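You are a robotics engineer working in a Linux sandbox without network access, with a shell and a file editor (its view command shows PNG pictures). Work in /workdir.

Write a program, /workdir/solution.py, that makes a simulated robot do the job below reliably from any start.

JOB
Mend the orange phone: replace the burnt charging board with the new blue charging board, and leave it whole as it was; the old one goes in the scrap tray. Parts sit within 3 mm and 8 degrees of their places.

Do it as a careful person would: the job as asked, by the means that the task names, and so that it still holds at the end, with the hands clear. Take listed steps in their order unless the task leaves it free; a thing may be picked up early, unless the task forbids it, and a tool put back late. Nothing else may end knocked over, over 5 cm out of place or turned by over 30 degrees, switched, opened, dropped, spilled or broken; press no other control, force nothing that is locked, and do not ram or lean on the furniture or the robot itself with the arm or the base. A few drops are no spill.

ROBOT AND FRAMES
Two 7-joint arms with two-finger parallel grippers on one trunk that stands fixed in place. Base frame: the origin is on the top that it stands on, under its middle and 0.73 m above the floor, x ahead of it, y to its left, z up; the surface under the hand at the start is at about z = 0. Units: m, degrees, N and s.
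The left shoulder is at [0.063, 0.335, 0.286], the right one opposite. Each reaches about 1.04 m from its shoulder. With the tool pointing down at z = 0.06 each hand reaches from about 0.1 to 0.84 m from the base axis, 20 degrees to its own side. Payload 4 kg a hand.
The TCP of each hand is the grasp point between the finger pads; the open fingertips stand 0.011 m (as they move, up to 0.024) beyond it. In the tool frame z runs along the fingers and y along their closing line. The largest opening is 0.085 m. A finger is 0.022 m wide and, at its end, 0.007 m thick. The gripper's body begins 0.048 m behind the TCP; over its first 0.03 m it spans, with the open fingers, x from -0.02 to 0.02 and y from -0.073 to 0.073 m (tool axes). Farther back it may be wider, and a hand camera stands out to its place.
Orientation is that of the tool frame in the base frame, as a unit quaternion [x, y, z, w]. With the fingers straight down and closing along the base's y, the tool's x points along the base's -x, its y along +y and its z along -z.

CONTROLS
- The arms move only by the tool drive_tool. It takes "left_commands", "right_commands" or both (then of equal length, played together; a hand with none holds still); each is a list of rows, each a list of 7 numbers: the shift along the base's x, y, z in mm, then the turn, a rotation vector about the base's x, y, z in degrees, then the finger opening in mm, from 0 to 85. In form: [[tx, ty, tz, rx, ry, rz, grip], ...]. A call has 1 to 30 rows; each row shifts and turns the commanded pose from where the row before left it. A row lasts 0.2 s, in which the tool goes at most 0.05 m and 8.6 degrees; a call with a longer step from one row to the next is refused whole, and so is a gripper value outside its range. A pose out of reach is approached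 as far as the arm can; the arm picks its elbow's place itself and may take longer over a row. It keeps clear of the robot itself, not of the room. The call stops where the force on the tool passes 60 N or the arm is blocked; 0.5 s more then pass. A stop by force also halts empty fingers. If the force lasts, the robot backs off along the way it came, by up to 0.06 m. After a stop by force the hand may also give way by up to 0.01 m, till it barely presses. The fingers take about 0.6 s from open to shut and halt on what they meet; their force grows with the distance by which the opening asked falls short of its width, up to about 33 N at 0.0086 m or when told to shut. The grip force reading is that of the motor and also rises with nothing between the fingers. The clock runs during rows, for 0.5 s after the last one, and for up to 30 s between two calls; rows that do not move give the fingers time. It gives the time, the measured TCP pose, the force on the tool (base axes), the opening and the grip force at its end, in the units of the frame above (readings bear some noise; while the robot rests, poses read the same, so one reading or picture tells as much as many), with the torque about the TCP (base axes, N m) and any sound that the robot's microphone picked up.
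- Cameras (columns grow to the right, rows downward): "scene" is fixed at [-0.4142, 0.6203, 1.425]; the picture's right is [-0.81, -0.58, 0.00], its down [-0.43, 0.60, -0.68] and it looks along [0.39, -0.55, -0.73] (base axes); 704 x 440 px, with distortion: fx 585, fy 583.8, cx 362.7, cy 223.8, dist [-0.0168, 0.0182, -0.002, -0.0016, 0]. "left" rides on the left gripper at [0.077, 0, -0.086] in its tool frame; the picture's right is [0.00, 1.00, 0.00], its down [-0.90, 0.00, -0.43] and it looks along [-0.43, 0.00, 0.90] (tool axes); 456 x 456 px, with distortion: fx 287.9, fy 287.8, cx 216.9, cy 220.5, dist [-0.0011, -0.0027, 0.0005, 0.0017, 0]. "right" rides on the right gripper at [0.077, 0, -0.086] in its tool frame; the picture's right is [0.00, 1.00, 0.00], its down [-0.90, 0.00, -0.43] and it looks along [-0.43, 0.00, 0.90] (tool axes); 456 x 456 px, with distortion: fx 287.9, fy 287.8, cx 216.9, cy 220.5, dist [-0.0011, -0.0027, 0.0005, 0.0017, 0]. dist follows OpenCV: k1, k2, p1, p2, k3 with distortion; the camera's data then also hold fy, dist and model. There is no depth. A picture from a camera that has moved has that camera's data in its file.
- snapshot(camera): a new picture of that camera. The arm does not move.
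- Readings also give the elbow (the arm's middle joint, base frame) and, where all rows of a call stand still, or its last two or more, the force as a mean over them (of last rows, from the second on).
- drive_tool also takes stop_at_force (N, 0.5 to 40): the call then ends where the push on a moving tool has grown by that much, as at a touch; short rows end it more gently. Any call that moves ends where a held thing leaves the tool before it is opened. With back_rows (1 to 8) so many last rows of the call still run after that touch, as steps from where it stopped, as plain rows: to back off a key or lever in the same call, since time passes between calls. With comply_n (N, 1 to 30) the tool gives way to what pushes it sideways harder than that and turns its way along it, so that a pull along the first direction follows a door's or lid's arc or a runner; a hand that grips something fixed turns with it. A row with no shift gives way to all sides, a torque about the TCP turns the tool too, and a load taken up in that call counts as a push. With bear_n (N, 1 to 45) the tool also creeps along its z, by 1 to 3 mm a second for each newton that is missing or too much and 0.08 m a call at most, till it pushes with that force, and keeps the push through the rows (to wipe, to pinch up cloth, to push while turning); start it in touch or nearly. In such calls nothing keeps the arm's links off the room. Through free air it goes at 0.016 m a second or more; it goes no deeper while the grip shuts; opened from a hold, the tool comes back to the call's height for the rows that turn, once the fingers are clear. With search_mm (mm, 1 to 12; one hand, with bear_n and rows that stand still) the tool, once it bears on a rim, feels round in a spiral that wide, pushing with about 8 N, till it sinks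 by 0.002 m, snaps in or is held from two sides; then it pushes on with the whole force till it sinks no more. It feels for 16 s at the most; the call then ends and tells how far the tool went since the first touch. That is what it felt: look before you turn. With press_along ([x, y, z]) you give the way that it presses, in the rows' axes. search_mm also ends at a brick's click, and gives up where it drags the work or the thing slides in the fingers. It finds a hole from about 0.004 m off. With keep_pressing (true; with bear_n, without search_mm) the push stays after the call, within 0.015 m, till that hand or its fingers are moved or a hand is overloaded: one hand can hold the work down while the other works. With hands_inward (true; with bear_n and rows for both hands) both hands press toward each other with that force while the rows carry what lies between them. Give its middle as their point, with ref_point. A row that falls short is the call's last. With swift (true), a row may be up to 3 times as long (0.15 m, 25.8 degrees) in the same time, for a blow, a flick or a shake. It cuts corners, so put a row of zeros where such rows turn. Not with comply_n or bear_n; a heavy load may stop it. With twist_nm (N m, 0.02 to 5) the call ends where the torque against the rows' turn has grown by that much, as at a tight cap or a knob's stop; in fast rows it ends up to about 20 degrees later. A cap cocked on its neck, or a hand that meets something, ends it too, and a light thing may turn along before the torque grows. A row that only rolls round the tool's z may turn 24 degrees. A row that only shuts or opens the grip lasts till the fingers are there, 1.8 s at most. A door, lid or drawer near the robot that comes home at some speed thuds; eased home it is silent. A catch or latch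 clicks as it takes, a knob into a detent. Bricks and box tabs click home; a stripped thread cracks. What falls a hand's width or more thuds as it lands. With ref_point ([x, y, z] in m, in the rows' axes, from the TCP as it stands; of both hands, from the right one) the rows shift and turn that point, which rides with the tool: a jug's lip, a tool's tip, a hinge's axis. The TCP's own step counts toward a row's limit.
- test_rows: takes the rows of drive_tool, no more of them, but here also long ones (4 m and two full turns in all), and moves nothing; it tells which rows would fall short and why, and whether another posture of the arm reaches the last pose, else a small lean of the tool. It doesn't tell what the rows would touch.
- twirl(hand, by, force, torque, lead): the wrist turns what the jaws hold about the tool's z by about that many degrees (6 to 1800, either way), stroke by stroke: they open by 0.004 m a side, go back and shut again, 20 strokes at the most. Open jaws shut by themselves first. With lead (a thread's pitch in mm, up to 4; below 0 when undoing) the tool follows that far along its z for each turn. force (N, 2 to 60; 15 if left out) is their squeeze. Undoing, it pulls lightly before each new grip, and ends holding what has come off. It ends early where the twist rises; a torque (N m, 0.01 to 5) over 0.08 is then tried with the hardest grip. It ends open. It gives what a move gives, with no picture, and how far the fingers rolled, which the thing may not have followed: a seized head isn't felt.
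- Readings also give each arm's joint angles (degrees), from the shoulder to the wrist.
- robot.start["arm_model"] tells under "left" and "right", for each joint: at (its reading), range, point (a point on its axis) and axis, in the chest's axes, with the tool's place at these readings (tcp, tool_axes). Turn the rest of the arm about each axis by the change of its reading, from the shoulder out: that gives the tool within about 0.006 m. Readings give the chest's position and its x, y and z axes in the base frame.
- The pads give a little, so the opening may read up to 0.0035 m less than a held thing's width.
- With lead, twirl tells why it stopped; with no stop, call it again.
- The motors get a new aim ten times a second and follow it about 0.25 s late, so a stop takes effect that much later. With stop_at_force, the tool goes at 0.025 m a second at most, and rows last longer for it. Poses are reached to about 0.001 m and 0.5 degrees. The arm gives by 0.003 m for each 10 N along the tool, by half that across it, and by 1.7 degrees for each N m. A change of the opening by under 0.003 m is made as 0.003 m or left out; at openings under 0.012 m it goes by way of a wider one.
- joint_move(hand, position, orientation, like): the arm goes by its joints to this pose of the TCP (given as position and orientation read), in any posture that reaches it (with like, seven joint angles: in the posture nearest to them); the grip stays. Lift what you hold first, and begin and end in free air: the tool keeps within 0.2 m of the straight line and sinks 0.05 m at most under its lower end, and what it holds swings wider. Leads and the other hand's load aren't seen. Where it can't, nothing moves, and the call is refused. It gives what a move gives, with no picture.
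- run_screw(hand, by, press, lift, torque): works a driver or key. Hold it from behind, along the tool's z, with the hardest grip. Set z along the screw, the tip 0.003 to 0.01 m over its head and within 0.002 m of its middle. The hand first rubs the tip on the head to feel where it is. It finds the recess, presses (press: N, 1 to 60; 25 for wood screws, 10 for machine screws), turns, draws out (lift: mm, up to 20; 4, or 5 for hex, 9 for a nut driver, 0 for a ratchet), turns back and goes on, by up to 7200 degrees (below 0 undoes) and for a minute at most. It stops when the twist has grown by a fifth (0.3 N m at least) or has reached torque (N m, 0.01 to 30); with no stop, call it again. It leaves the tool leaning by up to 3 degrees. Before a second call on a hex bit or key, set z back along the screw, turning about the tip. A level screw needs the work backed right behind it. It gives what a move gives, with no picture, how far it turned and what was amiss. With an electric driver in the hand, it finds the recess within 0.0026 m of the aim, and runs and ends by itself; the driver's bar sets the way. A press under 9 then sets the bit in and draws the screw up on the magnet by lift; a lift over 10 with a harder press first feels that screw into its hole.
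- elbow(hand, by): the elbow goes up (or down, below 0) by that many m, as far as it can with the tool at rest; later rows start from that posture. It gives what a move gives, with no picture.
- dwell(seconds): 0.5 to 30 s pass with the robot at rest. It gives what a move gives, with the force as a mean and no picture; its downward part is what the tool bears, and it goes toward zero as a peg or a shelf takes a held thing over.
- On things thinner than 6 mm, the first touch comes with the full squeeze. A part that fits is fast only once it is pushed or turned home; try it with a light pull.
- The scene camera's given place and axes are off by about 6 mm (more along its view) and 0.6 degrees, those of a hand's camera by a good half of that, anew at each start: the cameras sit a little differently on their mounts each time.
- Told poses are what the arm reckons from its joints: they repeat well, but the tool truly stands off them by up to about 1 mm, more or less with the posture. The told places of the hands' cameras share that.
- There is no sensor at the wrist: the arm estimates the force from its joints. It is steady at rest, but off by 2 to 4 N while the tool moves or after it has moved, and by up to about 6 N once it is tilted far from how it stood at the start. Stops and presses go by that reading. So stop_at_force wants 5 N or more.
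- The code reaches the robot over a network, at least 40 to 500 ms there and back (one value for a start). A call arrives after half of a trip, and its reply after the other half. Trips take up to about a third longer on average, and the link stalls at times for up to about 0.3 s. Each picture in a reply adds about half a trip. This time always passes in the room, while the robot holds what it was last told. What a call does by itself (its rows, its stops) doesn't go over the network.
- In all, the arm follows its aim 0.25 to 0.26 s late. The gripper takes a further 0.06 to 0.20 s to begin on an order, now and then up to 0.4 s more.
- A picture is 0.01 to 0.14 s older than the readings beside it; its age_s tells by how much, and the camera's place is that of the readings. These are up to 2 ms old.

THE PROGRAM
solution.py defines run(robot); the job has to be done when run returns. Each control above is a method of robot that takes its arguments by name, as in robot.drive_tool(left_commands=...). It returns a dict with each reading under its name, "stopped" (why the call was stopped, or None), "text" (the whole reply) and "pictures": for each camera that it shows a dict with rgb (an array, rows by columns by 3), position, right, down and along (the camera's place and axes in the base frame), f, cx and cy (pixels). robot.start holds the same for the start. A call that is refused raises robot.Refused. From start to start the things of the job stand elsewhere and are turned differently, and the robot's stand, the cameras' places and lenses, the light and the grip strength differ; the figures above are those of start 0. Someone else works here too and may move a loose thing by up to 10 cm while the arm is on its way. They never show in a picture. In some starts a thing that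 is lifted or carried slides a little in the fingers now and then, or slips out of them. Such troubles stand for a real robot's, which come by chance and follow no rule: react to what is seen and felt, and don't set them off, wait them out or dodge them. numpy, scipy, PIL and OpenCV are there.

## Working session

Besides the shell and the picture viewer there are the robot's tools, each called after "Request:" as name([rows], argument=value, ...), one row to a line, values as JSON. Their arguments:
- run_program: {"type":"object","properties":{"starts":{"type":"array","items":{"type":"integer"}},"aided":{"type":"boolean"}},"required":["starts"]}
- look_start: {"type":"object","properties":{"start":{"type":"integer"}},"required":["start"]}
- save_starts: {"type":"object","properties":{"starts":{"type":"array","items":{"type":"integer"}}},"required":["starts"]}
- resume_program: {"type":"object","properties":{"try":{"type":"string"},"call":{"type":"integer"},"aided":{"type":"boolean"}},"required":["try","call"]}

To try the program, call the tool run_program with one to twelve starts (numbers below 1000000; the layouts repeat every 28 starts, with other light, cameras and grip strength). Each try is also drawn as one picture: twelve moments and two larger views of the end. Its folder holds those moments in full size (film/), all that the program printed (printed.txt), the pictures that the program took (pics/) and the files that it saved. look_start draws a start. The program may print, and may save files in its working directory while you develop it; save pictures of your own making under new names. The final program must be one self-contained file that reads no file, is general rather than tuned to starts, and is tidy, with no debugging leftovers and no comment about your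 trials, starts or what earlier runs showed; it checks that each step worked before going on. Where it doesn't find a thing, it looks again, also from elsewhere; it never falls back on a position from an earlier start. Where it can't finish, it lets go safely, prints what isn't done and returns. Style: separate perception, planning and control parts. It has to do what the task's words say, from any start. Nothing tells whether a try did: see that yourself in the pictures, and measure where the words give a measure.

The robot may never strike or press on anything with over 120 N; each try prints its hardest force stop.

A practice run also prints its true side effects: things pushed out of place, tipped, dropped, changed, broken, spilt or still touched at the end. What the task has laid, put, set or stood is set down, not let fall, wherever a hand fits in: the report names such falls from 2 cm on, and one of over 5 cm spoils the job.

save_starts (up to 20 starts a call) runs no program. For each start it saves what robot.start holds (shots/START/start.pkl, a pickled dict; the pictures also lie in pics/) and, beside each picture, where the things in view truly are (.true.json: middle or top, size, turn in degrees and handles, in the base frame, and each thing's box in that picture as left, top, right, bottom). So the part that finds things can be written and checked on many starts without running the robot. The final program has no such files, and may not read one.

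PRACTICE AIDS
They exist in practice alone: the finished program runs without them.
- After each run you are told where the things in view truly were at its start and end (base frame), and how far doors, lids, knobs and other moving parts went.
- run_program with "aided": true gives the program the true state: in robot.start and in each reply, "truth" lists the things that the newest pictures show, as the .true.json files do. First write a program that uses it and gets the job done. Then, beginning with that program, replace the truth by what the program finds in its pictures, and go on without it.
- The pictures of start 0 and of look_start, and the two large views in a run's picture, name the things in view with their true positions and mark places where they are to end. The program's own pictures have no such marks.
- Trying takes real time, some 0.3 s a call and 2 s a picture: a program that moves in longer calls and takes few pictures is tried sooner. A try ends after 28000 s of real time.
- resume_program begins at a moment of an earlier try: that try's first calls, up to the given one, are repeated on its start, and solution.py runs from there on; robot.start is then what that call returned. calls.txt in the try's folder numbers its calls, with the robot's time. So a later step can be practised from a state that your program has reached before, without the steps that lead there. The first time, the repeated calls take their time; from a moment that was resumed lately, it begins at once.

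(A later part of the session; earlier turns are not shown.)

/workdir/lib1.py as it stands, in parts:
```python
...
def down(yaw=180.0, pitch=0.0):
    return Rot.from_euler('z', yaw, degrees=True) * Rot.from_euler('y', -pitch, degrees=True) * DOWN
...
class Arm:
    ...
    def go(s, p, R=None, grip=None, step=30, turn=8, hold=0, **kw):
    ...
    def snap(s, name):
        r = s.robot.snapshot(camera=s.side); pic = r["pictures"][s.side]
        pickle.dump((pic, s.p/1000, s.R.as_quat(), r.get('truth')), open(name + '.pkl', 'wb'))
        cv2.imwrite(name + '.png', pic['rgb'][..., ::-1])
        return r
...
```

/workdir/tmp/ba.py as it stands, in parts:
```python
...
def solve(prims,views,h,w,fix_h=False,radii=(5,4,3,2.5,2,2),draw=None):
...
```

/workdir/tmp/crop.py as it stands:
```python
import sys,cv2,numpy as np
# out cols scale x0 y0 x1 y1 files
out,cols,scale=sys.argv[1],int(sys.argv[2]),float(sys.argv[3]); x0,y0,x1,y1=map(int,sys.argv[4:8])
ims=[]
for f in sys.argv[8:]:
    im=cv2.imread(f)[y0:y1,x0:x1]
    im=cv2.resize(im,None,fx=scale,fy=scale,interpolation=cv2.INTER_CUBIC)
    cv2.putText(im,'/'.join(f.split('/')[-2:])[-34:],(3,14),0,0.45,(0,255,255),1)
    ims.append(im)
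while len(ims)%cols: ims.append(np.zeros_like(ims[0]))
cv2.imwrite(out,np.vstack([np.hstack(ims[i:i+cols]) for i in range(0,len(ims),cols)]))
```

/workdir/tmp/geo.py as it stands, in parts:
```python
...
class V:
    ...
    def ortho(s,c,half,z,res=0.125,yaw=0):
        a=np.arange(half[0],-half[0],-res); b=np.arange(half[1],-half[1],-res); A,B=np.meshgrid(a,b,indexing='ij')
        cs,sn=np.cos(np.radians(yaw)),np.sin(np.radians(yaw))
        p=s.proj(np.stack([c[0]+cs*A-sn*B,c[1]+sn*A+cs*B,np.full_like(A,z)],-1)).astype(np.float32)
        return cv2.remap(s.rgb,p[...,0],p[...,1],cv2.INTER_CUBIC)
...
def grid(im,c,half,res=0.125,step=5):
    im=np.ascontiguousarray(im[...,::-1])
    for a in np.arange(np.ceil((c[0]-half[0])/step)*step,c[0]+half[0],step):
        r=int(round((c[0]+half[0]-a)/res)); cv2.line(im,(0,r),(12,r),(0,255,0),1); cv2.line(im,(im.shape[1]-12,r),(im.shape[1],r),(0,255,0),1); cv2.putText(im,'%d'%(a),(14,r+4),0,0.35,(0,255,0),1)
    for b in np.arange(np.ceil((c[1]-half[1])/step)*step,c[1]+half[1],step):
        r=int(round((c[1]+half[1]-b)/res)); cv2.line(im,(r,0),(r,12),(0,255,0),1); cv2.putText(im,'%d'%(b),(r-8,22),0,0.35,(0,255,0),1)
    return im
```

Request:
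run_program(starts=[1], aided=true)

```text
start 1: the program ran to its end; ended at 199 s after 115 calls; force stops 0; side effects: ph scrap was pushed out of place; picture: runs/011_start1/film.png
truly, at the start (base frame, m): new blue charging board middle [0.186, -0.177, 0.018], turned -81.0 degrees; orange back cover middle [0.195, -0.275, 0.034], turned -90.0 degrees; scrap top [0.265, -0.065, 0.004], turned -90.0 degrees; leaflet middle [0.442, -0.155, 0.133], turned -86.0 degrees; green round cell middle [0.242, -0.496, 0.037], turned -90.0 degrees; green round cell middle [0.242, -0.54, 0.037], turned -90.0 degrees; green round cell middle [0.242, -0.584, 0.037], turned -90.0 degrees; green round cell middle [0.198, -0.496, 0.037], turned -90.0 degrees; brass nozzle middle [0.42, 0.13, 0.019], turned -90.0 degrees; green round cell middle [0.198, -0.54, 0.037], turned -90.0 degrees; leaflet middle [0.464, -0.73, 0.133], turned -90.0 degrees; wooden cell block middle [0.22, -0.54, 0.008], turned -90.0 degrees; green round cell middle [0.198, -0.584, 0.037], turned -90.0 degrees; knurled ring nut middle [0.33, 0.145, 0.014], turned -90.0 degrees; steel barrel middle [0.24, 0.085, 0.037], turned -90.0 degrees; scrap tray middle [0.265, -0.065, 0.009], turned -90.0 degrees
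truly, at the end (base frame, m): new blue charging board middle [0.147, -0.281, 0.039], turned -90.0 degrees; thick battery pack middle [0.3, -0.161, 0.005], turned -90.0 degrees; speaker module middle [0.129, -0.099, 0.006], turned -91.0 degrees; orange back cover middle [0.15, -0.01, 0.008], turned -90.0 degrees; burnt charging board middle [0.147, -0.275, 0.03], turned -90.0 degrees; white rest block middle [0.186, -0.177, 0.007], turned -81.0 degrees; yellow cell spacer middle [0.065, -0.48, 0.011], turned -90.0 degrees; green round cell middle [0.198, -0.496, 0.037], turned -90.0 degrees; green round cell middle [0.242, -0.496, 0.037], turned -90.0 degrees; green round cell middle [0.198, -0.54, 0.037], turned -90.0 degrees; wooden cell block middle [0.22, -0.54, 0.008], turned -90.0 degrees; green round cell middle [0.242, -0.54, 0.037], turned -90.0 degrees; scrap tray middle [0.281, -0.014, 0.009], turned -98.0 degrees; leaflet middle [0.442, -0.155, 0.133], turned -86.0 degrees; green round cell middle [0.198, -0.584, 0.037], turned -90.0 degrees; green round cell middle [0.242, -0.584, 0.037], turned -90.0 degrees
4] F [ 0.9  2.3 -2.3] open 13.9 38.7  
pull [ 144.4 -267.8   58.7] F [ 1.4  2.1 -2.3] open 13.9 38.6  
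up [ 144.8 -268.    67. ] F [ 0.8  1.2 -0.6] open 13.9 38.7  
     burnt charging board [0.147, -0.275, 0.043] -90.0 3 [0.038, 0.048]
in [ 144.6 -268.1   54.8] F [-0.4  3.   6.4] open 13.9 39.3  
  bear 10 [ 144.6 -268.2   54.7] F [-0.6  4.4  9.5] open 13.9 38.6  
      dz -0.1
  bear 15 [ 144.6 -268.4   54.7] F [-0.9  6.  14.2] open 13.9 39.0  
      dz -0.1
  bear 20 [ 144.7 -268.6   54.7] F [-1.1  8.6 19.3] open 13.9 39.2  
      dz -0.1
  bear 25 [ 144.7 -268.6   54.6] F [-1.5 10.7 24. ] open 13.9 38.9  
      dz -0.2
     burnt charging board [0.147, -0.275, 0.031] -90.0 3 [0.026, 0.035]
up [ 144.5 -268.5   54.7] F [0.2 1.6 6.6] open 13.9 39.0  
None [ 186.2 -197.2   52.1] F [ 0.8  1.  -1.3] open 0.0 31.0 stopped in row 3 (le 
tray [ 231.2 -122.3   33.9] F [ 0.8  1.  -0.5] open 0.0 31.6  
tray [257.2 -78.9  24.3] F [ 0.9  0.5 -0.4] open 0.0 31.6 stopped in row 19 F; 
overnew [ 181.4 -170.9   80. ] F [ 0.2  2.  -1.3] open 22.1 0.1  
[93.1, 41.2, 26.9, 96.5, -26.5, 43.5, -152.9]
overnew [ 182.2 -171.5   54.2] F [ 1.7  0.8 -0.2] open 22.1 0.0  
grip [ 181.5 -171.4   42.2] F [0.7 1.8 0.7] open 13.9 38.5  
     new blue charging board [0.185, -0.177, 0.05] -81.0 1 [0.046, 0.055]
     new blue charging board [0.146, -0.275, 0.045] -90.0 1 [0.04, 0.049]
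in [ 144.9 -269.8   62.6] F [ 0.9  1.2 -0.4] open 13.9 38.6 stopped in row 10 F; 
  bear 10 [ 144.8 -270.4   62.5] F [ 0.6  4.  10.2] open 13.9 38.9  
      dz 7.7
  bear 15 [ 145.  -271.5   62.4] F [ 0.2  5.6 14.8] open 13.9 39.0  
      dz 7.6
  bear 20 [ 145.1 -271.7   62.3] F [-0.8  7.8 19.9] open 13.9 39.0  
      dz 7.5
  bear 25 [ 145.  -271.8   62.1] F [-1.1  9.9 24.5] open 13.9 38.5  
      dz 7.3
     new blue charging board [0.147, -0.278, 0.039] -90.0 1 [0.034, 0.043]
     new blue charging board [0.147, -0.277, 0.039] -90.0 0 [0.035, 0.043]
top [ 144.4 -270.8   61.6] F [ 1.7  0.9 -0.6] open 13.9 39.0 stopped in row 4 F;  
  bear 10 [ 144.6 -272.    61.4] F [0.7 2.9 9.3] open 13.9 38.9  
      dz 6.6
  bear 15 [ 144.6 -272.2   61.3] F [ 0.3  4.9 14. ] open 13.9 39.2  
      dz 6.5
  bear 20 [ 145.  -273.1   61.1] F [ 0.2  6.7 19.9] open 13.9 38.7  
      dz 6.3
  bear 25 [ 144.9 -274.5   61. ] F [ 0.8  7.9 23.7] open 13.9 38.9  
      dz 6.2
  bear 30 [ 145.3 -275.3   61. ] F [ 0.2  8.4 28.5] open 13.9 38.5  
      dz 6.2
     new blue charging board [0.147, -0.281, 0.039] -90.0 9 [0.031, 0.046]
```

```bash
cd /workdir; cat runs/011_start1/printed.txt | cut -c1-260 | head -36
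```

```text
== cover [ 194.9 -275.1   50.3] F [-0.4  3.5  0.5] open 55.9 37.9  
None [ 195.3 -276.    62.3] F [ 1.1  1.4 -1.9] open 55.9 38.5  ['heard: pop']
in [ 195.4 -275.1   51.5] F [-0.1  1.3  0.5] open 55.9 38.3 stopped in row 12 F; 
  bear 10 [ 195.4 -275.2   51.4] F [-0.9  5.3  9.8] open 55.9 39.4  
      dz 1.1
  bear 15 [ 195.5 -275.2   51.3] F [-1.3  7.4 14.3] open 55.9 38.3  
      dz 1.0
  bear 20 [ 195.5 -275.2   51.3] F [-1.9 10.1 20.5] open 55.9 38.8  
      dz 1.0
  bear 25 [ 195.5 -275.2   51.1] F [-2.2 12.  24.9] open 55.9 38.9  
      dz 0.8
  bear 30 [ 194.9 -275.1   50.3] F [-3.  16.3 30.7] open 55.9 39.2  ['heard: snap']
      dz 0.0
  bear 35 [ 194.9 -275.1   50.3] F [-3.4 18.5 35.5] open 55.9 38.9  
      dz 0.0
None [ 194.8 -275.5   69.6] F [ 0.8  0.5 -2.2] open 55.9 38.3  ['heard: pop']
== bat [ 210.1 -274.7   53.6] F [ 1.9  2.3 -1.1] open 42.0 39.0  
in [ 210.  -275.    53.8] F [0.9 1.1 0.7] open 42.0 39.0 stopped in row 12 F; 
  bear 10 [ 210.  -275.1   53.7] F [ 0.1  2.7 10.2] open 42.0 38.5  
      dz 0.1
  bear 15 [ 210.  -275.1   53.7] F [-0.3  4.8 14.7] open 42.0 39.1  
      dz 0.1
  bear 20 [ 210.  -275.1   53.7] F [-0.8  6.9 19.4] open 42.0 38.8  
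      dz 0.1
  bear 25 [ 210.  -275.1   53.7] F [-1.3  9.1 24.1] open 42.0 39.0  
      dz 0.1
  bear 30 [ 210.1 -275.2   53.7] F [-1.9 11.9 30.1] open 42.0 39.7  
      dz 0.1
  bear 35 [ 210.1 -275.2   53.6] F [-2.4 14.1 34.9] open 42.0 38.7  
      dz 0.0
== spk [ 164.6 -274.4   54.6] F [-0.4  1.6 -1.7] open 42.0 38.9  ['heard: pop']
in [ 164.2 -274.5   56. ] F [1.5 1.1 1.4] open 42.0 38.9 stopped in row 11 F; 
  bear 10 [ 164.  -274.7   55.8] F [ 1.4  3.6 10. ] open 42.0 38.6  
      dz 1.2
  bear 15 [ 164.1 -275.    55.7] F [ 0.2  5.9 16. ] open 42.0 39.1  
      dz 1.1
```

```bash
cd /workdir; cat runs/011_start1/printed.txt | cut -c1-260 | sed -n 37,57p; D=runs/011_start1; python3 tmp/crop.py tmp/a.png 4 1.8 90 130 310 350 $D/{grip,up,in,n0,n1,n2,n3,n4}.png
```

```text
  bear 20 [ 164.2 -274.8   54.6] F [ 0.3  6.8 18.7] open 42.0 38.8  ['heard: snap']
      dz 0.0
  bear 25 [ 164.2 -274.8   54.5] F [-0.3  9.8 24.1] open 42.0 38.2  
      dz -0.1
  bear 30 [ 164.2 -274.8   54.3] F [-1.  12.9 30.8] open 42.0 38.8  
      dz -0.3
  bear 35 [ 164.4 -274.8   54. ] F [-1.3 14.8 35.3] open 42.0 38.5  
      dz -0.6
None [ 163.6 -273.8   73.5] F [ 0.7  1.4 -1.8] open 42.0 39.1  ['heard: pop']
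near [ 163.8 -247.4   94.6] F [ 0.7  0.7 -0.9] open 19.2 0.1  
[92.9, 48.2, 25.5, 76.9, -23.4, 57.0, -153.1]
over [ 143.8 -267.    75.1] F [0.9 1.1 0. ] open 16.3 0.1  
above [ 144.  -268.    61.3] F [-0.6  1.3 -0.9] open 16.3 0.1  
touch [ 143.6 -267.8   52.9] F [0.7 2.4 0. ] open 16.3 0.3 stopped in row 8 F;  
above [ 144.4 -268.    61.5] F [ 2.4  1.6 -0.7] open 20.4 0.1  
at [ 144.4 -268.1   53.9] F [-0.2  1.2 -0.4] open 20.4 0.1  
grip [ 144.4 -268.2   54.8] F [0.9 2.2 0.8] open 13.9 38.4  
pull [ 144.3 -268.2   54.8] F [1.  1.9 1. ] open 13.9 38.9  
pull [ 144.1 -267.8   55.3] F [ 1.   1.3 -1.2] open 13.9 38.7  
pull [ 144.1 -267.8   56.1] F [ 1.6  1.9 -1.5] open 13.9 39.2  
pull [ 144.2 -268.    57.5] F [ 0.8  2.4 -2.3] open 13.9 38.9  
```

View /workdir/tmp/a.png

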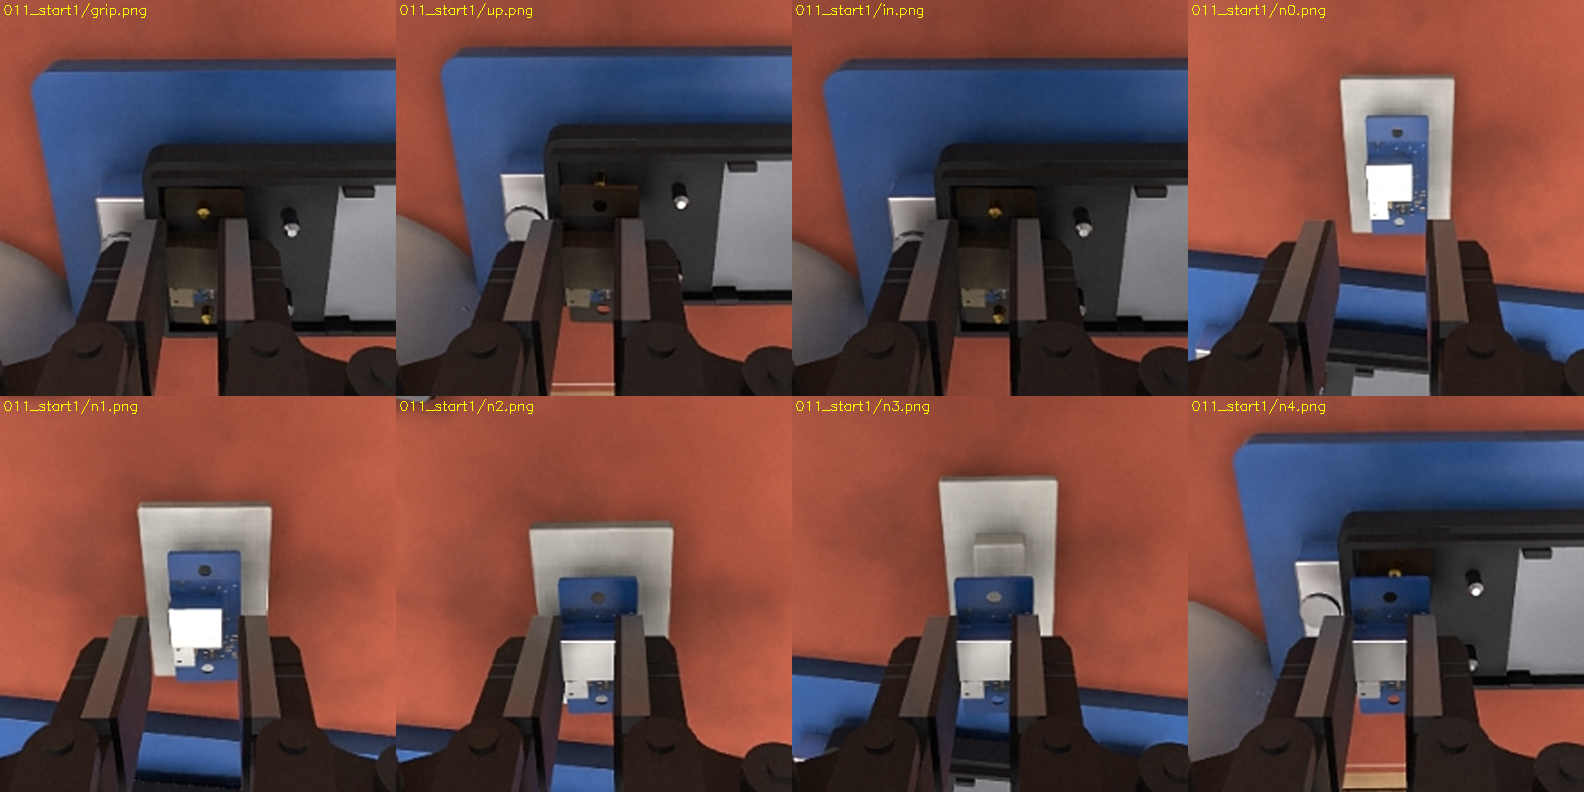

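```bash
cd /workdir; cat > tmp/t3.py <<'E'
import sys; sys.path.insert(0,'tmp')
from ba import *
D='runs/006_start1/'
ns=[f'new{i}' for i in range(8)]+'old0 old1 old2 old3 top0 top1 bat_left spk_left spk0 spk1 spk2 spk3 cover_left'.split()
views={n:V(D+n+'.pkl') for n in ns}
for n in 'pre grip up n0 n1 n3'.split(): views[n]=V('runs/011_start1/'+n+'.pkl')
new=ns[:8]+['n0','n1']; o=(186,-177,9); old='old0 old1 old2 old3 pre'.split(); spk='spk0 spk1 spk2 spk3'.split()
prims={
 'jig':dict(p=[-91.5,91.5,-44.7,45.3,9.7],m=8,v=spk+old,s='NEW',fix=[0,1,2,3,4]),
 'clampS':dict(p=[-76,-63.5,-15,15.7,22.3],v=old+spk,s='SEW'),
 'pcb':dict(p=[-9.5,9.5,-22,22,15.6],v=new,o=o,m=2),
 'hA':dict(p=[-1,17,1.8,15.6],v=new,o=o,fix=[3]),
 'hB':dict(p=[-1,-17,1.8,15.6],v=['new0','new1','new2','new4','new5','new6'],o=o,fix=[3]),
 'sock':dict(p=[-10,4,-3.6,9.5,22.7],v=new,o=o),
 'rest':dict(p=[-18,18,-30,30,3],v=new,o=o),
 'tray':dict(p=[-40,40,-50,50,18],v=['top0','top1','bat_left','cover_left'],o=(265,-65,0),m=10),
 'plate':dict(p=[-17,44,-23,23,26.2],v=old,s='S',m=4,fix=[1,2,3]),
 'opcb':dict(p=[-57.5,-38.5,-22,22,27.6],v=old,s='N',m=3,fix=[0,2,3,4]),
 'osock':dict(p=[-58,-44,-3.6,9.5,34.7],v=old),
}
x=solve(prims,views,[7.92,0.18,3.31,-0.01,0.42,0.38],[0.27,1.2,0.28,0.14],radii=(4,3,2.5,2,2),draw={'new0':(140,140,160),'new5':(140,140,160),'n1':(120,160,160),'old0':(120,160,160),'old3':(120,140,160),'top1':(100,70,160)})
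a=cv2.imread('tmp/a.png'); out=[]
for n,c,z,yaw in (('new4',(186.3,-175.8),15.9,9),('old1',(147.3,-273.8),27.9,0),('pre',(147.3,-273.8),29.8,0)):
    out.append(grid(views[n].ortho(c,(20,27),z,res=0.1,yaw=yaw),[0,0],(20,27),res=0.1))
cv2.imwrite('tmp/a.png',np.vstack([a,np.hstack(out)]))
E
python3 tmp/t3.py
```

```text
h [8.3  0.85 2.62 0.11 0.29 0.58] w [ 0.49  1.09  0.65 -0.11]
jig [-91.5  91.5 -44.7  45.3   9.7] [0.18 0.1  0.08 0.24 0.08 0.19 0.22 0.2  0.15]
clampS [-76.7  -63.47 -15.19  15.91  22.31] [0.08 0.4  0.19 0.16 0.17 0.29 0.17 0.19]
pcb [-10.86   8.3  -21.52  22.55  15.58] [0.15 0.27 0.18 0.19 0.38 0.19 0.22 0.23 0.18 0.23]
hA [-1.24 17.48  1.6  15.6 ] [0.17 0.7  0.13 0.29 0.32 0.13 0.3  0.48 0.18 0.14]
hB [ -1.16 -16.4    1.59  15.6 ] [0.21 0.52 0.28 0.27 0.12 0.39]
sock [-10.59   3.24  -2.79  10.02  22.54] [0.38 0.23 0.29 0.21 0.28 0.23 0.59 0.16 0.17 0.46]
rest [-19.12  16.65 -29.24  30.48   4.64] [0.12 0.4  0.2  0.18 0.17 0.12 0.14 0.27 0.18 0.12]
tray [-39.74  38.9  -48.77  49.7   18.03] [0.31 0.22 0.18 0.36]
plate [-15.94  44.   -23.    23.    25.98] [0.11 0.07 0.05 0.14 0.17]
opcb [-57.5  -39.42 -22.    22.    27.6 ] [0.2  0.08 0.06 0.33 0.86]
osock [-58.36 -44.47  -3.17   9.78  34.37] [0.11 0.13 0.13 0.07 0.07]
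```

View /workdir/tmp/a.png

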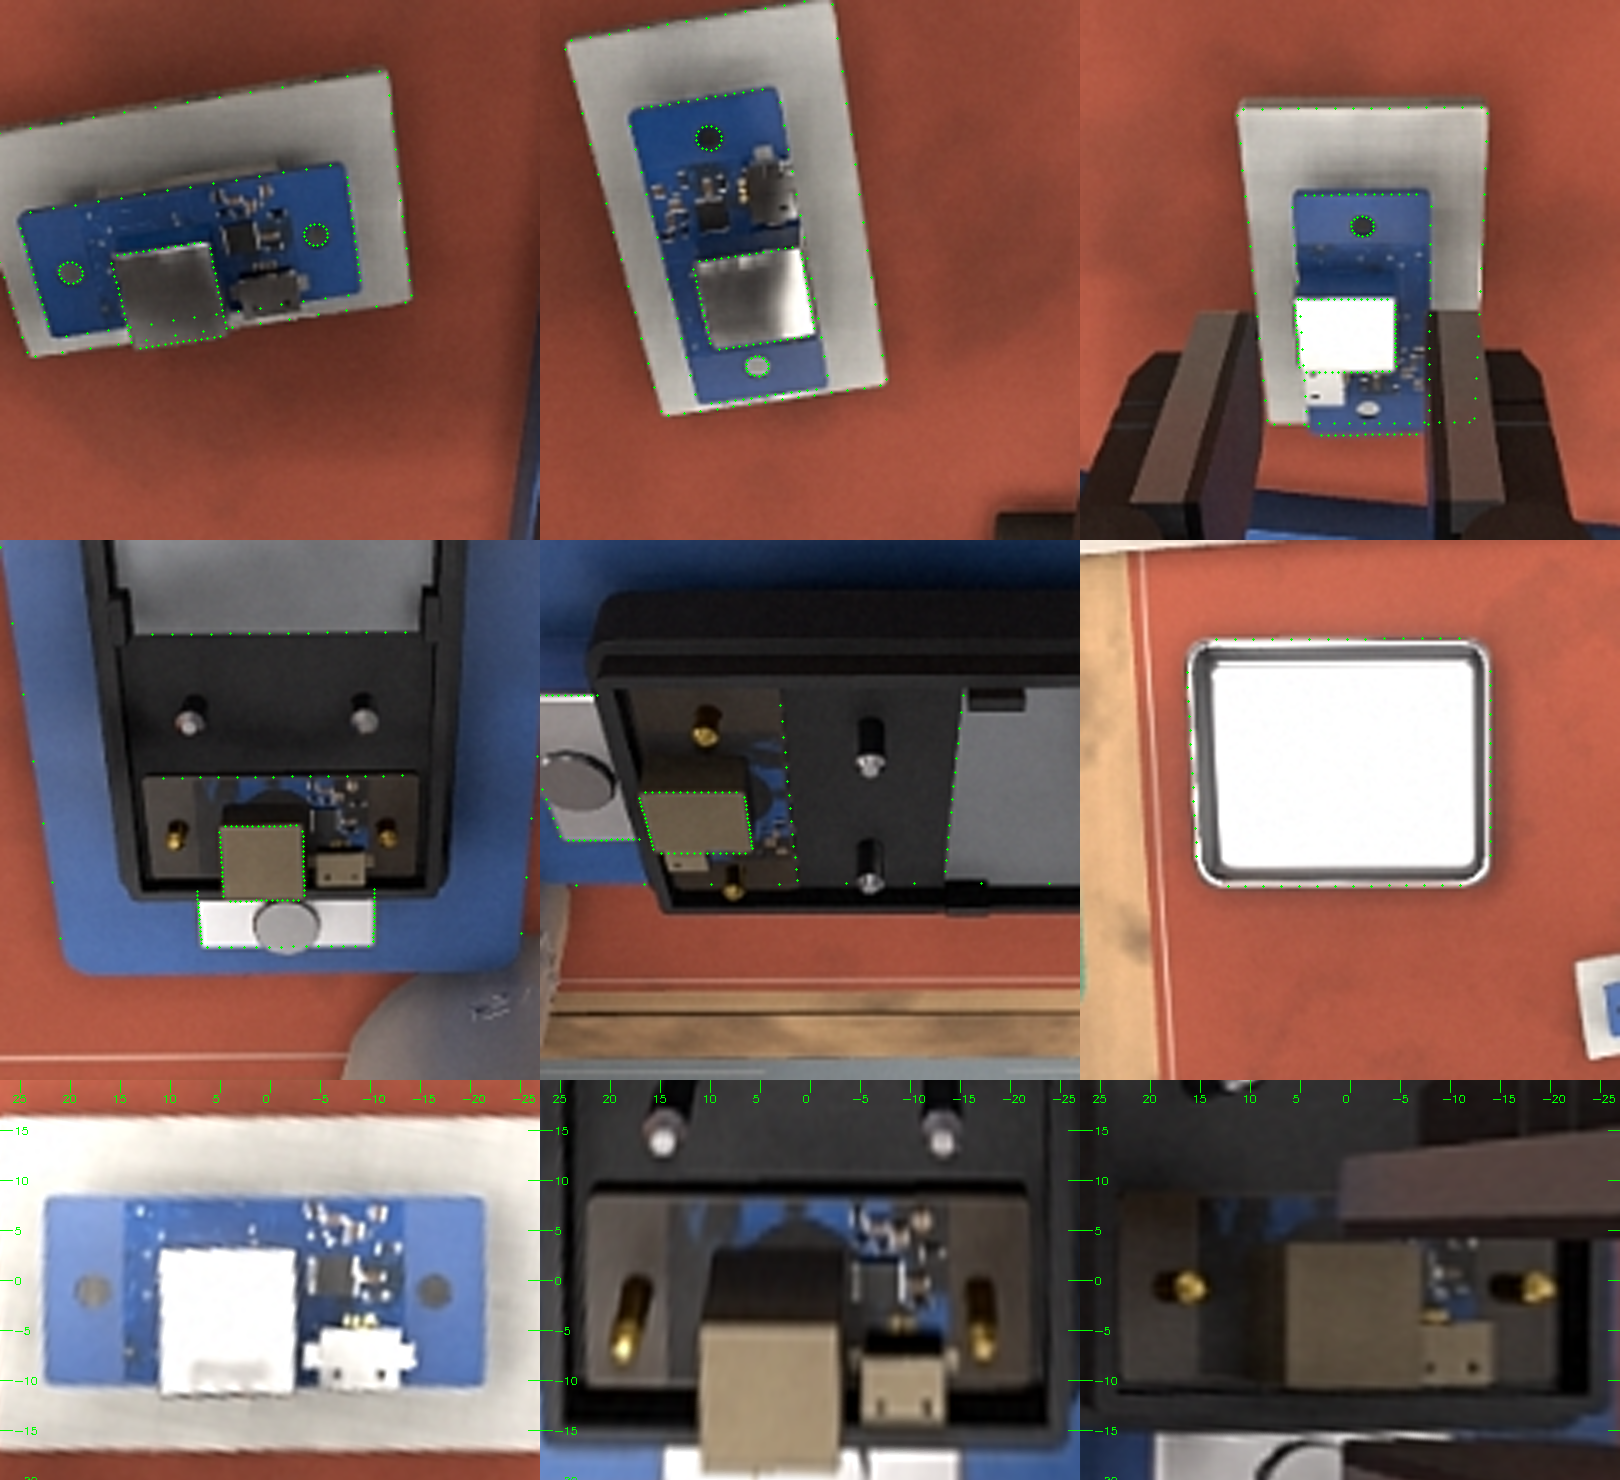

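```bash
cd /workdir; python3 - <<'E'
import pickle,numpy as np
E=np.array([pickle.load(open(f'shots/{s}/start.pkl','rb'))['right_elbow'] for s in range(40)]); print(E.min(0),E.max(0))
E
cat > exp8.py <<'E'
def run(robot):
    L = Arm(robot); Rr = Arm(robot,'right')
    Rr.go([Rr.p[0],Rr.p[1],400]); Rr.go([250,-680,400]); print('R', Rr.r['right_elbow'], Rr.r['right_joint angles'], [k for k in Rr.r if not k.startswith(('left_','right_'))])
    L.go([L.p[0], L.p[1], 360]); L.go([270,-100,330],down(90)); L.go([190,-150,250],down(179,-15),hold=2); L.snap('over')
    L.go([195,-275,125],down(180),hold=2,grip=85); L.snap('c0')
    L.go([195,-275,125],down(115),hold=2); L.snap('c1')
    L.go([195,-275,125],down(260),hold=2); L.snap('c2')
    L.go([235,-255,180],down(180),hold=2); L.snap('c3')
    L.go([180,-275,85],down(180),hold=2); L.snap('c4')
    L.go([195,-275,78],grip=0,hold=2); L.snap('c5')
    L.go([195,-275,55],step=1.5,stop_at_force=5,say='touch'); pickle.dump(L.p,open('touch.pkl','wb'))
    L.go(L.p+[0,0,30],grip=22)
    t=[x for x in L.snap('c6')['truth'] if 'new blue' in x['name']][0]; c=np.array(t['centre'])*1000
    R=down(270+t['yaw']+90,4)
    L.go([c[0],c[1],90],R,hold=2,say='new'); print(L.r['left_joint angles']); L.snap('n0')
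    L.go([c[0],c[1],60],R,hold=2); L.snap('n1')
E
cat lib1.py exp8.py > solution.py
```

```text
[ 0.09   -0.426   0.6569] [ 0.2541 -0.269   0.7059]
```

Request:
run_program(starts=[0,3,5,7,12,16], aided=true)

```text
start 0: the program ran to its end; ended at 37 s after 25 calls; force stops 0; side effects: none; picture: runs/012_start0/film.png
truly, at the start (base frame, m): new blue charging board middle [0.195, -0.141, 0.018], turned -105.0 degrees; orange back cover middle [0.195, -0.275, 0.034], turned -90.0 degrees; scrap top [0.091, -0.177, 0.004], turned -93.0 degrees; leaflet middle [0.499, -0.122, 0.133], turned -83.0 degrees; green round cell middle [0.242, -0.54, 0.037], turned -90.0 degrees; green round cell middle [0.242, -0.496, 0.037], turned -90.0 degrees; brass nozzle middle [0.42, 0.13, 0.019], turned -90.0 degrees; green round cell middle [0.242, -0.584, 0.037], turned -90.0 degrees; green round cell middle [0.198, -0.54, 0.037], turned -90.0 degrees; green round cell middle [0.198, -0.496, 0.037], turned -90.0 degrees; green round cell middle [0.198, -0.584, 0.037], turned -90.0 degrees; leaflet middle [0.464, -0.73, 0.133], turned -90.0 degrees; wooden cell block middle [0.22, -0.54, 0.008], turned -90.0 degrees; perforated heat guard middle [0.42, 0.215, 0.016], turned -90.0 degrees; knurled ring nut middle [0.33, 0.145, 0.014], turned -90.0 degrees; steel barrel middle [0.24, 0.085, 0.037], turned -90.0 degrees
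truly, at the end (base frame, m): new blue charging board middle [0.195, -0.141, 0.018], turned -105.0 degrees; orange back cover middle [0.195, -0.275, 0.034], turned -90.0 degrees; scrap top [0.091, -0.177, 0.004], turned -93.0 degrees; white rest block middle [0.195, -0.141, 0.007], turned -105.0 degrees; scrap tray middle [0.091, -0.177, 0.009], turned -93.0 degrees; leaflet middle [0.499, -0.122, 0.133], turned -83.0 degrees; knurled ring nut middle [0.33, 0.145, 0.014], turned -90.0 degrees; brass nozzle middle [0.42, 0.13, 0.019], turned -90.0 degrees; green round cell middle [0.198, -0.496, 0.037], turned -90.0 degrees; green round cell middle [0.242, -0.496, 0.037], turned -90.0 degrees; yellow cell spacer middle [0.065, -0.48, 0.011], turned -90.0 degrees; green round cell middle [0.242, -0.584, 0.037], turned -90.0 degrees; green round cell middle [0.198, -0.584, 0.037], turned -90.0 degrees; leaflet middle [0.464, -0.73, 0.133], turned -90.0 degrees; green round cell middle [0.242, -0.54, 0.037], turned -90.0 degrees; green round cell middle [0.198, -0.54, 0.037], turned -90.0 degrees
R [0.131, -0.3901, 0.696] [-36.2, 12.2, 33.8, 77.3, -7.0, 92.7, -110.9] ['stopped', 'text', 'clock', "right joints allow a turn about the tool's z of", 'chest position', 'chest axes', 'truth', 'pictures']
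touch [ 193.9 -275.6   65.8] F [ 0.7 -1.8  1.8] open 0.0 22.9 stopped in row 11 F; 
new [ 194.5 -140.2   89.9] F [ 0.3 -1.2 -2.6] open 22.1 0.1  
[93.3, 39.3, 32.0, 100.1, -31.1, 46.1, -121.1]

start 3: the program ran to its end; ended at 41 s after 25 calls; force stops 0; side effects: none; picture: runs/012_start3/film.png
truly, at the start (base frame, m): new blue charging board middle [0.28, -0.169, 0.018], turned -72.0 degrees; orange back cover middle [0.195, -0.275, 0.034], turned -90.0 degrees; scrap top [0.105, -0.167, 0.004], turned -36.0 degrees; leaflet middle [0.457, -0.162, 0.133], turned -85.0 degrees; green round cell middle [0.242, -0.496, 0.037], turned -90.0 degrees; green round cell middle [0.242, -0.54, 0.037], turned -90.0 degrees; green round cell middle [0.242, -0.584, 0.037], turned -90.0 degrees; green round cell middle [0.198, -0.496, 0.037], turned -90.0 degrees; green round cell middle [0.198, -0.54, 0.037], turned -90.0 degrees; leaflet middle [0.464, -0.73, 0.133], turned -90.0 degrees; green round cell middle [0.198, -0.584, 0.037], turned -90.0 degrees; brass nozzle middle [0.42, 0.13, 0.019], turned -90.0 degrees; wooden cell block middle [0.22, -0.54, 0.008], turned -90.0 degrees; perforated heat guard middle [0.42, 0.215, 0.016], turned -90.0 degrees; knurled ring nut middle [0.33, 0.145, 0.014], turned -90.0 degrees; steel barrel middle [0.24, 0.085, 0.037], turned -90.0 degrees
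truly, at the end (base frame, m): new blue charging board middle [0.28, -0.169, 0.018], turned -72.0 degrees; orange back cover middle [0.195, -0.275, 0.034], turned -90.0 degrees; scrap top [0.105, -0.167, 0.004], turned -36.0 degrees; white rest block middle [0.28, -0.169, 0.007], turned -72.0 degrees; leaflet middle [0.457, -0.162, 0.133], turned -85.0 degrees; scrap tray middle [0.105, -0.167, 0.009], turned -36.0 degrees; knurled ring nut middle [0.33, 0.145, 0.014], turned -90.0 degrees; green round cell middle [0.242, -0.496, 0.037], turned -90.0 degrees; brass nozzle middle [0.42, 0.13, 0.019], turned -90.0 degrees; green round cell middle [0.198, -0.496, 0.037], turned -90.0 degrees; green round cell middle [0.242, -0.54, 0.037], turned -90.0 degrees; green round cell middle [0.242, -0.584, 0.037], turned -90.0 degrees; green round cell middle [0.198, -0.584, 0.037], turned -90.0 degrees; wooden cell block middle [0.22, -0.54, 0.008], turned -90.0 degrees; green round cell middle [0.198, -0.54, 0.037], turned -90.0 degrees; yellow cell spacer middle [0.065, -0.48, 0.011], turned -90.0 degrees
R [0.1471, -0.382, 0.694] [-26.9, 13.2, 46.6, 77.9, -9.5, 92.8, -107.8] ['stopped', 'text', 'clock', "right joints allow a turn about the tool's z of", 'chest position', 'chest axes', 'truth', 'pictures']
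touch [ 194.1 -275.7   66.1] F [0.9 0.6 2.8] open 0.0 29.0 stopped in row 12 F; 
new [ 279.  -169.5   90.5] F [ 0.6 -0.2  1.1] open 21.9 0.1  
[87.1, 45.7, 36.6, 88.5, -33.5, 52.8, -147.6]

start 5: the program ran to its end; ended at 36 s after 25 calls; force stops 0; side effects: none; picture: runs/012_start5/film.png
truly, at the start (base frame, m): new blue charging board middle [0.268, -0.135, 0.018], turned -120.0 degrees; orange back cover middle [0.195, -0.275, 0.034], turned -90.0 degrees; scrap top [0.134, -0.166, 0.004], turned 104.0 degrees; leaflet middle [0.492, -0.142, 0.133], turned -90.0 degrees; leaflet middle [0.464, -0.73, 0.133], turned -90.0 degrees; green round cell middle [0.242, -0.54, 0.037], turned -90.0 degrees; green round cell middle [0.242, -0.584, 0.037], turned -90.0 degrees; green round cell middle [0.242, -0.496, 0.037], turned -90.0 degrees; green round cell middle [0.198, -0.54, 0.037], turned -90.0 degrees; green round cell middle [0.198, -0.584, 0.037], turned -90.0 degrees; green round cell middle [0.198, -0.496, 0.037], turned -90.0 degrees; wooden cell block middle [0.22, -0.54, 0.008], turned -90.0 degrees; brass nozzle middle [0.42, 0.13, 0.019], turned -90.0 degrees; perforated heat guard middle [0.42, 0.215, 0.016], turned -90.0 degrees; knurled ring nut middle [0.33, 0.145, 0.014], turned -90.0 degrees; white rest block middle [0.268, -0.135, 0.007], turned -120.0 degrees
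truly, at the end (base frame, m): new blue charging board middle [0.268, -0.135, 0.018], turned -120.0 degrees; orange back cover middle [0.195, -0.275, 0.034], turned -90.0 degrees; scrap top [0.134, -0.166, 0.004], turned 104.0 degrees; white rest block middle [0.268, -0.135, 0.007], turned -120.0 degrees; scrap tray middle [0.134, -0.166, 0.009], turned 104.0 degrees; leaflet middle [0.492, -0.142, 0.133], turned -90.0 degrees; knurled ring nut middle [0.33, 0.145, 0.014], turned -90.0 degrees; brass nozzle middle [0.42, 0.13, 0.019], turned -90.0 degrees; green round cell middle [0.242, -0.496, 0.037], turned -90.0 degrees; green round cell middle [0.198, -0.496, 0.037], turned -90.0 degrees; green round cell middle [0.242, -0.584, 0.037], turned -90.0 degrees; green round cell middle [0.198, -0.584, 0.037], turned -90.0 degrees; leaflet middle [0.464, -0.73, 0.133], turned -90.0 degrees; green round cell middle [0.242, -0.54, 0.037], turned -90.0 degrees; green round cell middle [0.198, -0.54, 0.037], turned -90.0 degrees; yellow cell spacer middle [0.065, -0.48, 0.011], turned -90.0 degrees
R [0.1438, -0.3849, 0.695] [-29.2, 13.1, 43.4, 77.4, -9.1, 93.0, -108.6] ['stopped', 'text', 'clock', "right joints allow a turn about the tool's z of", 'chest position', 'chest axes', 'truth', 'pictures']
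touch [ 193.5 -274.9   66. ] F [ 0.8 -1.2  0.7] open 0.0 30.5 stopped in row 12 F; 
new [ 268.2 -135.4   90. ] F [ 1.7 -0.7  0.3] open 22.0 0.1  
[79.4, 40.7, 25.1, 94.2, -26.5, 48.8, -102.5]

start 7: the program ran to its end; ended at 37 s after 25 calls; force stops 0; side effects: none; picture: runs/012_start7/film.png
truly, at the start (base frame, m): new blue charging board middle [0.197, -0.181, 0.018], turned -84.0 degrees; orange back cover middle [0.195, -0.275, 0.034], turned -90.0 degrees; scrap top [0.184, -0.085, 0.004], turned -8.0 degrees; leaflet middle [0.433, -0.173, 0.133], turned -93.0 degrees; steel barrel middle [0.24, 0.085, 0.037], turned -90.0 degrees; green round cell middle [0.242, -0.496, 0.037], turned -90.0 degrees; green round cell middle [0.242, -0.54, 0.037], turned -90.0 degrees; brass nozzle middle [0.42, 0.13, 0.019], turned -90.0 degrees; leaflet middle [0.464, -0.73, 0.133], turned -90.0 degrees; knurled ring nut middle [0.33, 0.145, 0.014], turned -90.0 degrees; green round cell middle [0.198, -0.496, 0.037], turned -90.0 degrees; mica sleeve middle [0.24, 0.155, 0.025], turned -90.0 degrees; scrap tray middle [0.184, -0.085, 0.009], turned -8.0 degrees; wooden cell block middle [0.22, -0.54, 0.008], turned -90.0 degrees; perforated heat guard middle [0.42, 0.215, 0.016], turned -90.0 degrees; white rest block middle [0.197, -0.181, 0.007], turned -84.0 degrees
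truly, at the end (base frame, m): new blue charging board middle [0.197, -0.181, 0.018], turned -84.0 degrees; orange back cover middle [0.195, -0.275, 0.034], turned -90.0 degrees; scrap top [0.184, -0.085, 0.004], turned -8.0 degrees; white rest block middle [0.197, -0.181, 0.007], turned -84.0 degrees; scrap tray middle [0.184, -0.085, 0.009], turned -8.0 degrees; leaflet middle [0.433, -0.173, 0.133], turned -93.0 degrees; green round cell middle [0.198, -0.496, 0.037], turned -90.0 degrees; green round cell middle [0.242, -0.496, 0.037], turned -90.0 degrees; yellow cell spacer middle [0.065, -0.48, 0.011], turned -90.0 degrees; knurled ring nut middle [0.33, 0.145, 0.014], turned -90.0 degrees; green round cell middle [0.198, -0.54, 0.037], turned -90.0 degrees; green round cell middle [0.242, -0.54, 0.037], turned -90.0 degrees; wooden cell block middle [0.22, -0.54, 0.008], turned -90.0 degrees; green round cell middle [0.242, -0.584, 0.037], turned -90.0 degrees; green round cell middle [0.198, -0.584, 0.037], turned -90.0 degrees; leaflet middle [0.464, -0.73, 0.133], turned -90.0 degrees
R [0.1898, -0.373, 0.6839] [-14.4, 18.2, 68.5, 77.9, -17.1, 95.1, -99.7] ['stopped', 'text', 'clock', "right joints allow a turn about the tool's z of", 'chest position', 'chest axes', 'truth', 'pictures']
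touch [ 193.8 -275.2   66. ] F [ 2.3 -1.1  1.1] open 0.0 22.3 stopped in row 12 F; 
new [ 196.3 -181.6   89.2] F [-0.1  0.9 -0.6] open 21.9 0.0  
[100.0, 46.0, 43.1, 92.4, -39.3, 53.2, -139.2]

start 12: the program ran to its end; ended at 37 s after 25 calls; force stops 0; side effects: none; picture: runs/012_start12/film.png
truly, at the start (base frame, m): new blue charging board middle [0.207, -0.168, 0.018], turned -109.0 degrees; orange back cover middle [0.195, -0.275, 0.034], turned -90.0 degrees; scrap top [0.32, -0.196, 0.004], turned -63.0 degrees; leaflet middle [0.538, -0.155, 0.133], turned -89.0 degrees; steel barrel middle [0.24, 0.085, 0.037], turned -90.0 degrees; scrap tray middle [0.32, -0.196, 0.009], turned -63.0 degrees; green round cell middle [0.242, -0.496, 0.037], turned -90.0 degrees; green round cell middle [0.242, -0.54, 0.037], turned -90.0 degrees; brass nozzle middle [0.42, 0.13, 0.019], turned -90.0 degrees; knurled ring nut middle [0.33, 0.145, 0.014], turned -90.0 degrees; green round cell middle [0.242, -0.584, 0.037], turned -90.0 degrees; green round cell middle [0.198, -0.496, 0.037], turned -90.0 degrees; white rest block middle [0.207, -0.168, 0.007], turned -109.0 degrees; leaflet middle [0.464, -0.73, 0.133], turned -90.0 degrees; mica sleeve middle [0.24, 0.155, 0.025], turned -90.0 degrees; wooden cell block middle [0.22, -0.54, 0.008], turned -90.0 degrees
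truly, at the end (base frame, m): new blue charging board middle [0.207, -0.168, 0.018], turned -109.0 degrees; orange back cover middle [0.195, -0.275, 0.034], turned -90.0 degrees; scrap top [0.32, -0.196, 0.004], turned -63.0 degrees; white rest block middle [0.207, -0.168, 0.007], turned -109.0 degrees; scrap tray middle [0.32, -0.196, 0.009], turned -63.0 degrees; steel barrel middle [0.24, 0.085, 0.037], turned -90.0 degrees; leaflet middle [0.538, -0.155, 0.133], turned -89.0 degrees; green round cell middle [0.198, -0.496, 0.037], turned -90.0 degrees; green round cell middle [0.242, -0.496, 0.037], turned -90.0 degrees; yellow cell spacer middle [0.065, -0.48, 0.011], turned -90.0 degrees; green round cell middle [0.198, -0.54, 0.037], turned -90.0 degrees; green round cell middle [0.242, -0.54, 0.037], turned -90.0 degrees; wooden cell block middle [0.22, -0.54, 0.008], turned -90.0 degrees; green round cell middle [0.242, -0.584, 0.037], turned -90.0 degrees; green round cell middle [0.198, -0.584, 0.037], turned -90.0 degrees; leaflet middle [0.464, -0.73, 0.133], turned -90.0 degrees
R [0.1549, -0.3799, 0.6932] [-23.8, 14.1, 51.3, 77.7, -10.9, 93.3, -106.4] ['stopped', 'text', 'clock', "right joints allow a turn about the tool's z of", 'chest position', 'chest axes', 'truth', 'pictures']
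touch [ 194.3 -275.5   66.2] F [ 2.7  1.2 -0.8] open 0.0 24.7 stopped in row 12 F; 
new [ 206.7 -168.    90. ] F [ 1.6  0.6 -1.3] open 22.0 0.0  
[98.6, 45.8, 44.7, 93.8, -42.0, 54.8, -109.7]

start 16: the program ran to its end; ended at 37 s after 25 calls; force stops 0; side effects: none; picture: runs/012_start16/film.png
truly, at the start (base frame, m): new blue charging board middle [0.276, -0.17, 0.018], turned -67.0 degrees; orange back cover middle [0.195, -0.275, 0.034], turned -90.0 degrees; scrap top [0.265, -0.065, 0.004], turned -90.0 degrees; leaflet middle [0.432, -0.128, 0.133], turned -88.0 degrees; green round cell middle [0.242, -0.496, 0.037], turned -90.0 degrees; green round cell middle [0.242, -0.54, 0.037], turned -90.0 degrees; green round cell middle [0.242, -0.584, 0.037], turned -90.0 degrees; green round cell middle [0.198, -0.496, 0.037], turned -90.0 degrees; green round cell middle [0.198, -0.54, 0.037], turned -90.0 degrees; leaflet middle [0.464, -0.73, 0.133], turned -90.0 degrees; brass nozzle middle [0.42, 0.13, 0.019], turned -90.0 degrees; wooden cell block middle [0.22, -0.54, 0.008], turned -90.0 degrees; perforated heat guard middle [0.42, 0.215, 0.016], turned -90.0 degrees; knurled ring nut middle [0.33, 0.145, 0.014], turned -90.0 degrees; scrap tray middle [0.265, -0.065, 0.009], turned -90.0 degrees; steel barrel middle [0.24, 0.085, 0.037], turned -90.0 degrees
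truly, at the end (base frame, m): new blue charging board middle [0.276, -0.17, 0.018], turned -67.0 degrees; orange back cover middle [0.195, -0.275, 0.034], turned -90.0 degrees; scrap top [0.265, -0.065, 0.004], turned -90.0 degrees; white rest block middle [0.276, -0.17, 0.007], turned -67.0 degrees; scrap tray middle [0.265, -0.065, 0.009], turned -90.0 degrees; leaflet middle [0.432, -0.128, 0.133], turned -88.0 degrees; green round cell middle [0.242, -0.496, 0.037], turned -90.0 degrees; brass nozzle middle [0.42, 0.13, 0.019], turned -90.0 degrees; green round cell middle [0.198, -0.496, 0.037], turned -90.0 degrees; green round cell middle [0.242, -0.54, 0.037], turned -90.0 degrees; green round cell middle [0.242, -0.584, 0.037], turned -90.0 degrees; wooden cell block middle [0.22, -0.54, 0.008], turned -90.0 degrees; yellow cell spacer middle [0.065, -0.48, 0.011], turned -90.0 degrees; green round cell middle [0.198, -0.584, 0.037], turned -90.0 degrees; green round cell middle [0.198, -0.54, 0.037], turned -90.0 degrees; leaflet middle [0.464, -0.73, 0.133], turned -90.0 degrees
R [0.1751, -0.376, 0.6881] [-17.7, 16.2, 61.7, 78.0, -14.5, 94.2, -102.6] ['stopped', 'text', 'clock', "right joints allow a turn about the tool's z of", 'chest position', 'chest axes', 'truth', 'pictures']
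touch [ 194.3 -274.5   66.3] F [-1.3  0.5  0.6] open 0.0 24.4 stopped in row 12 F; 
new [ 274.9 -169.6   90. ] F [ 1.  -0.7 -0.9] open 21.8 0.1  
[89.7, 46.5, 39.8, 88.7, -35.5, 53.7, -152.2]
```

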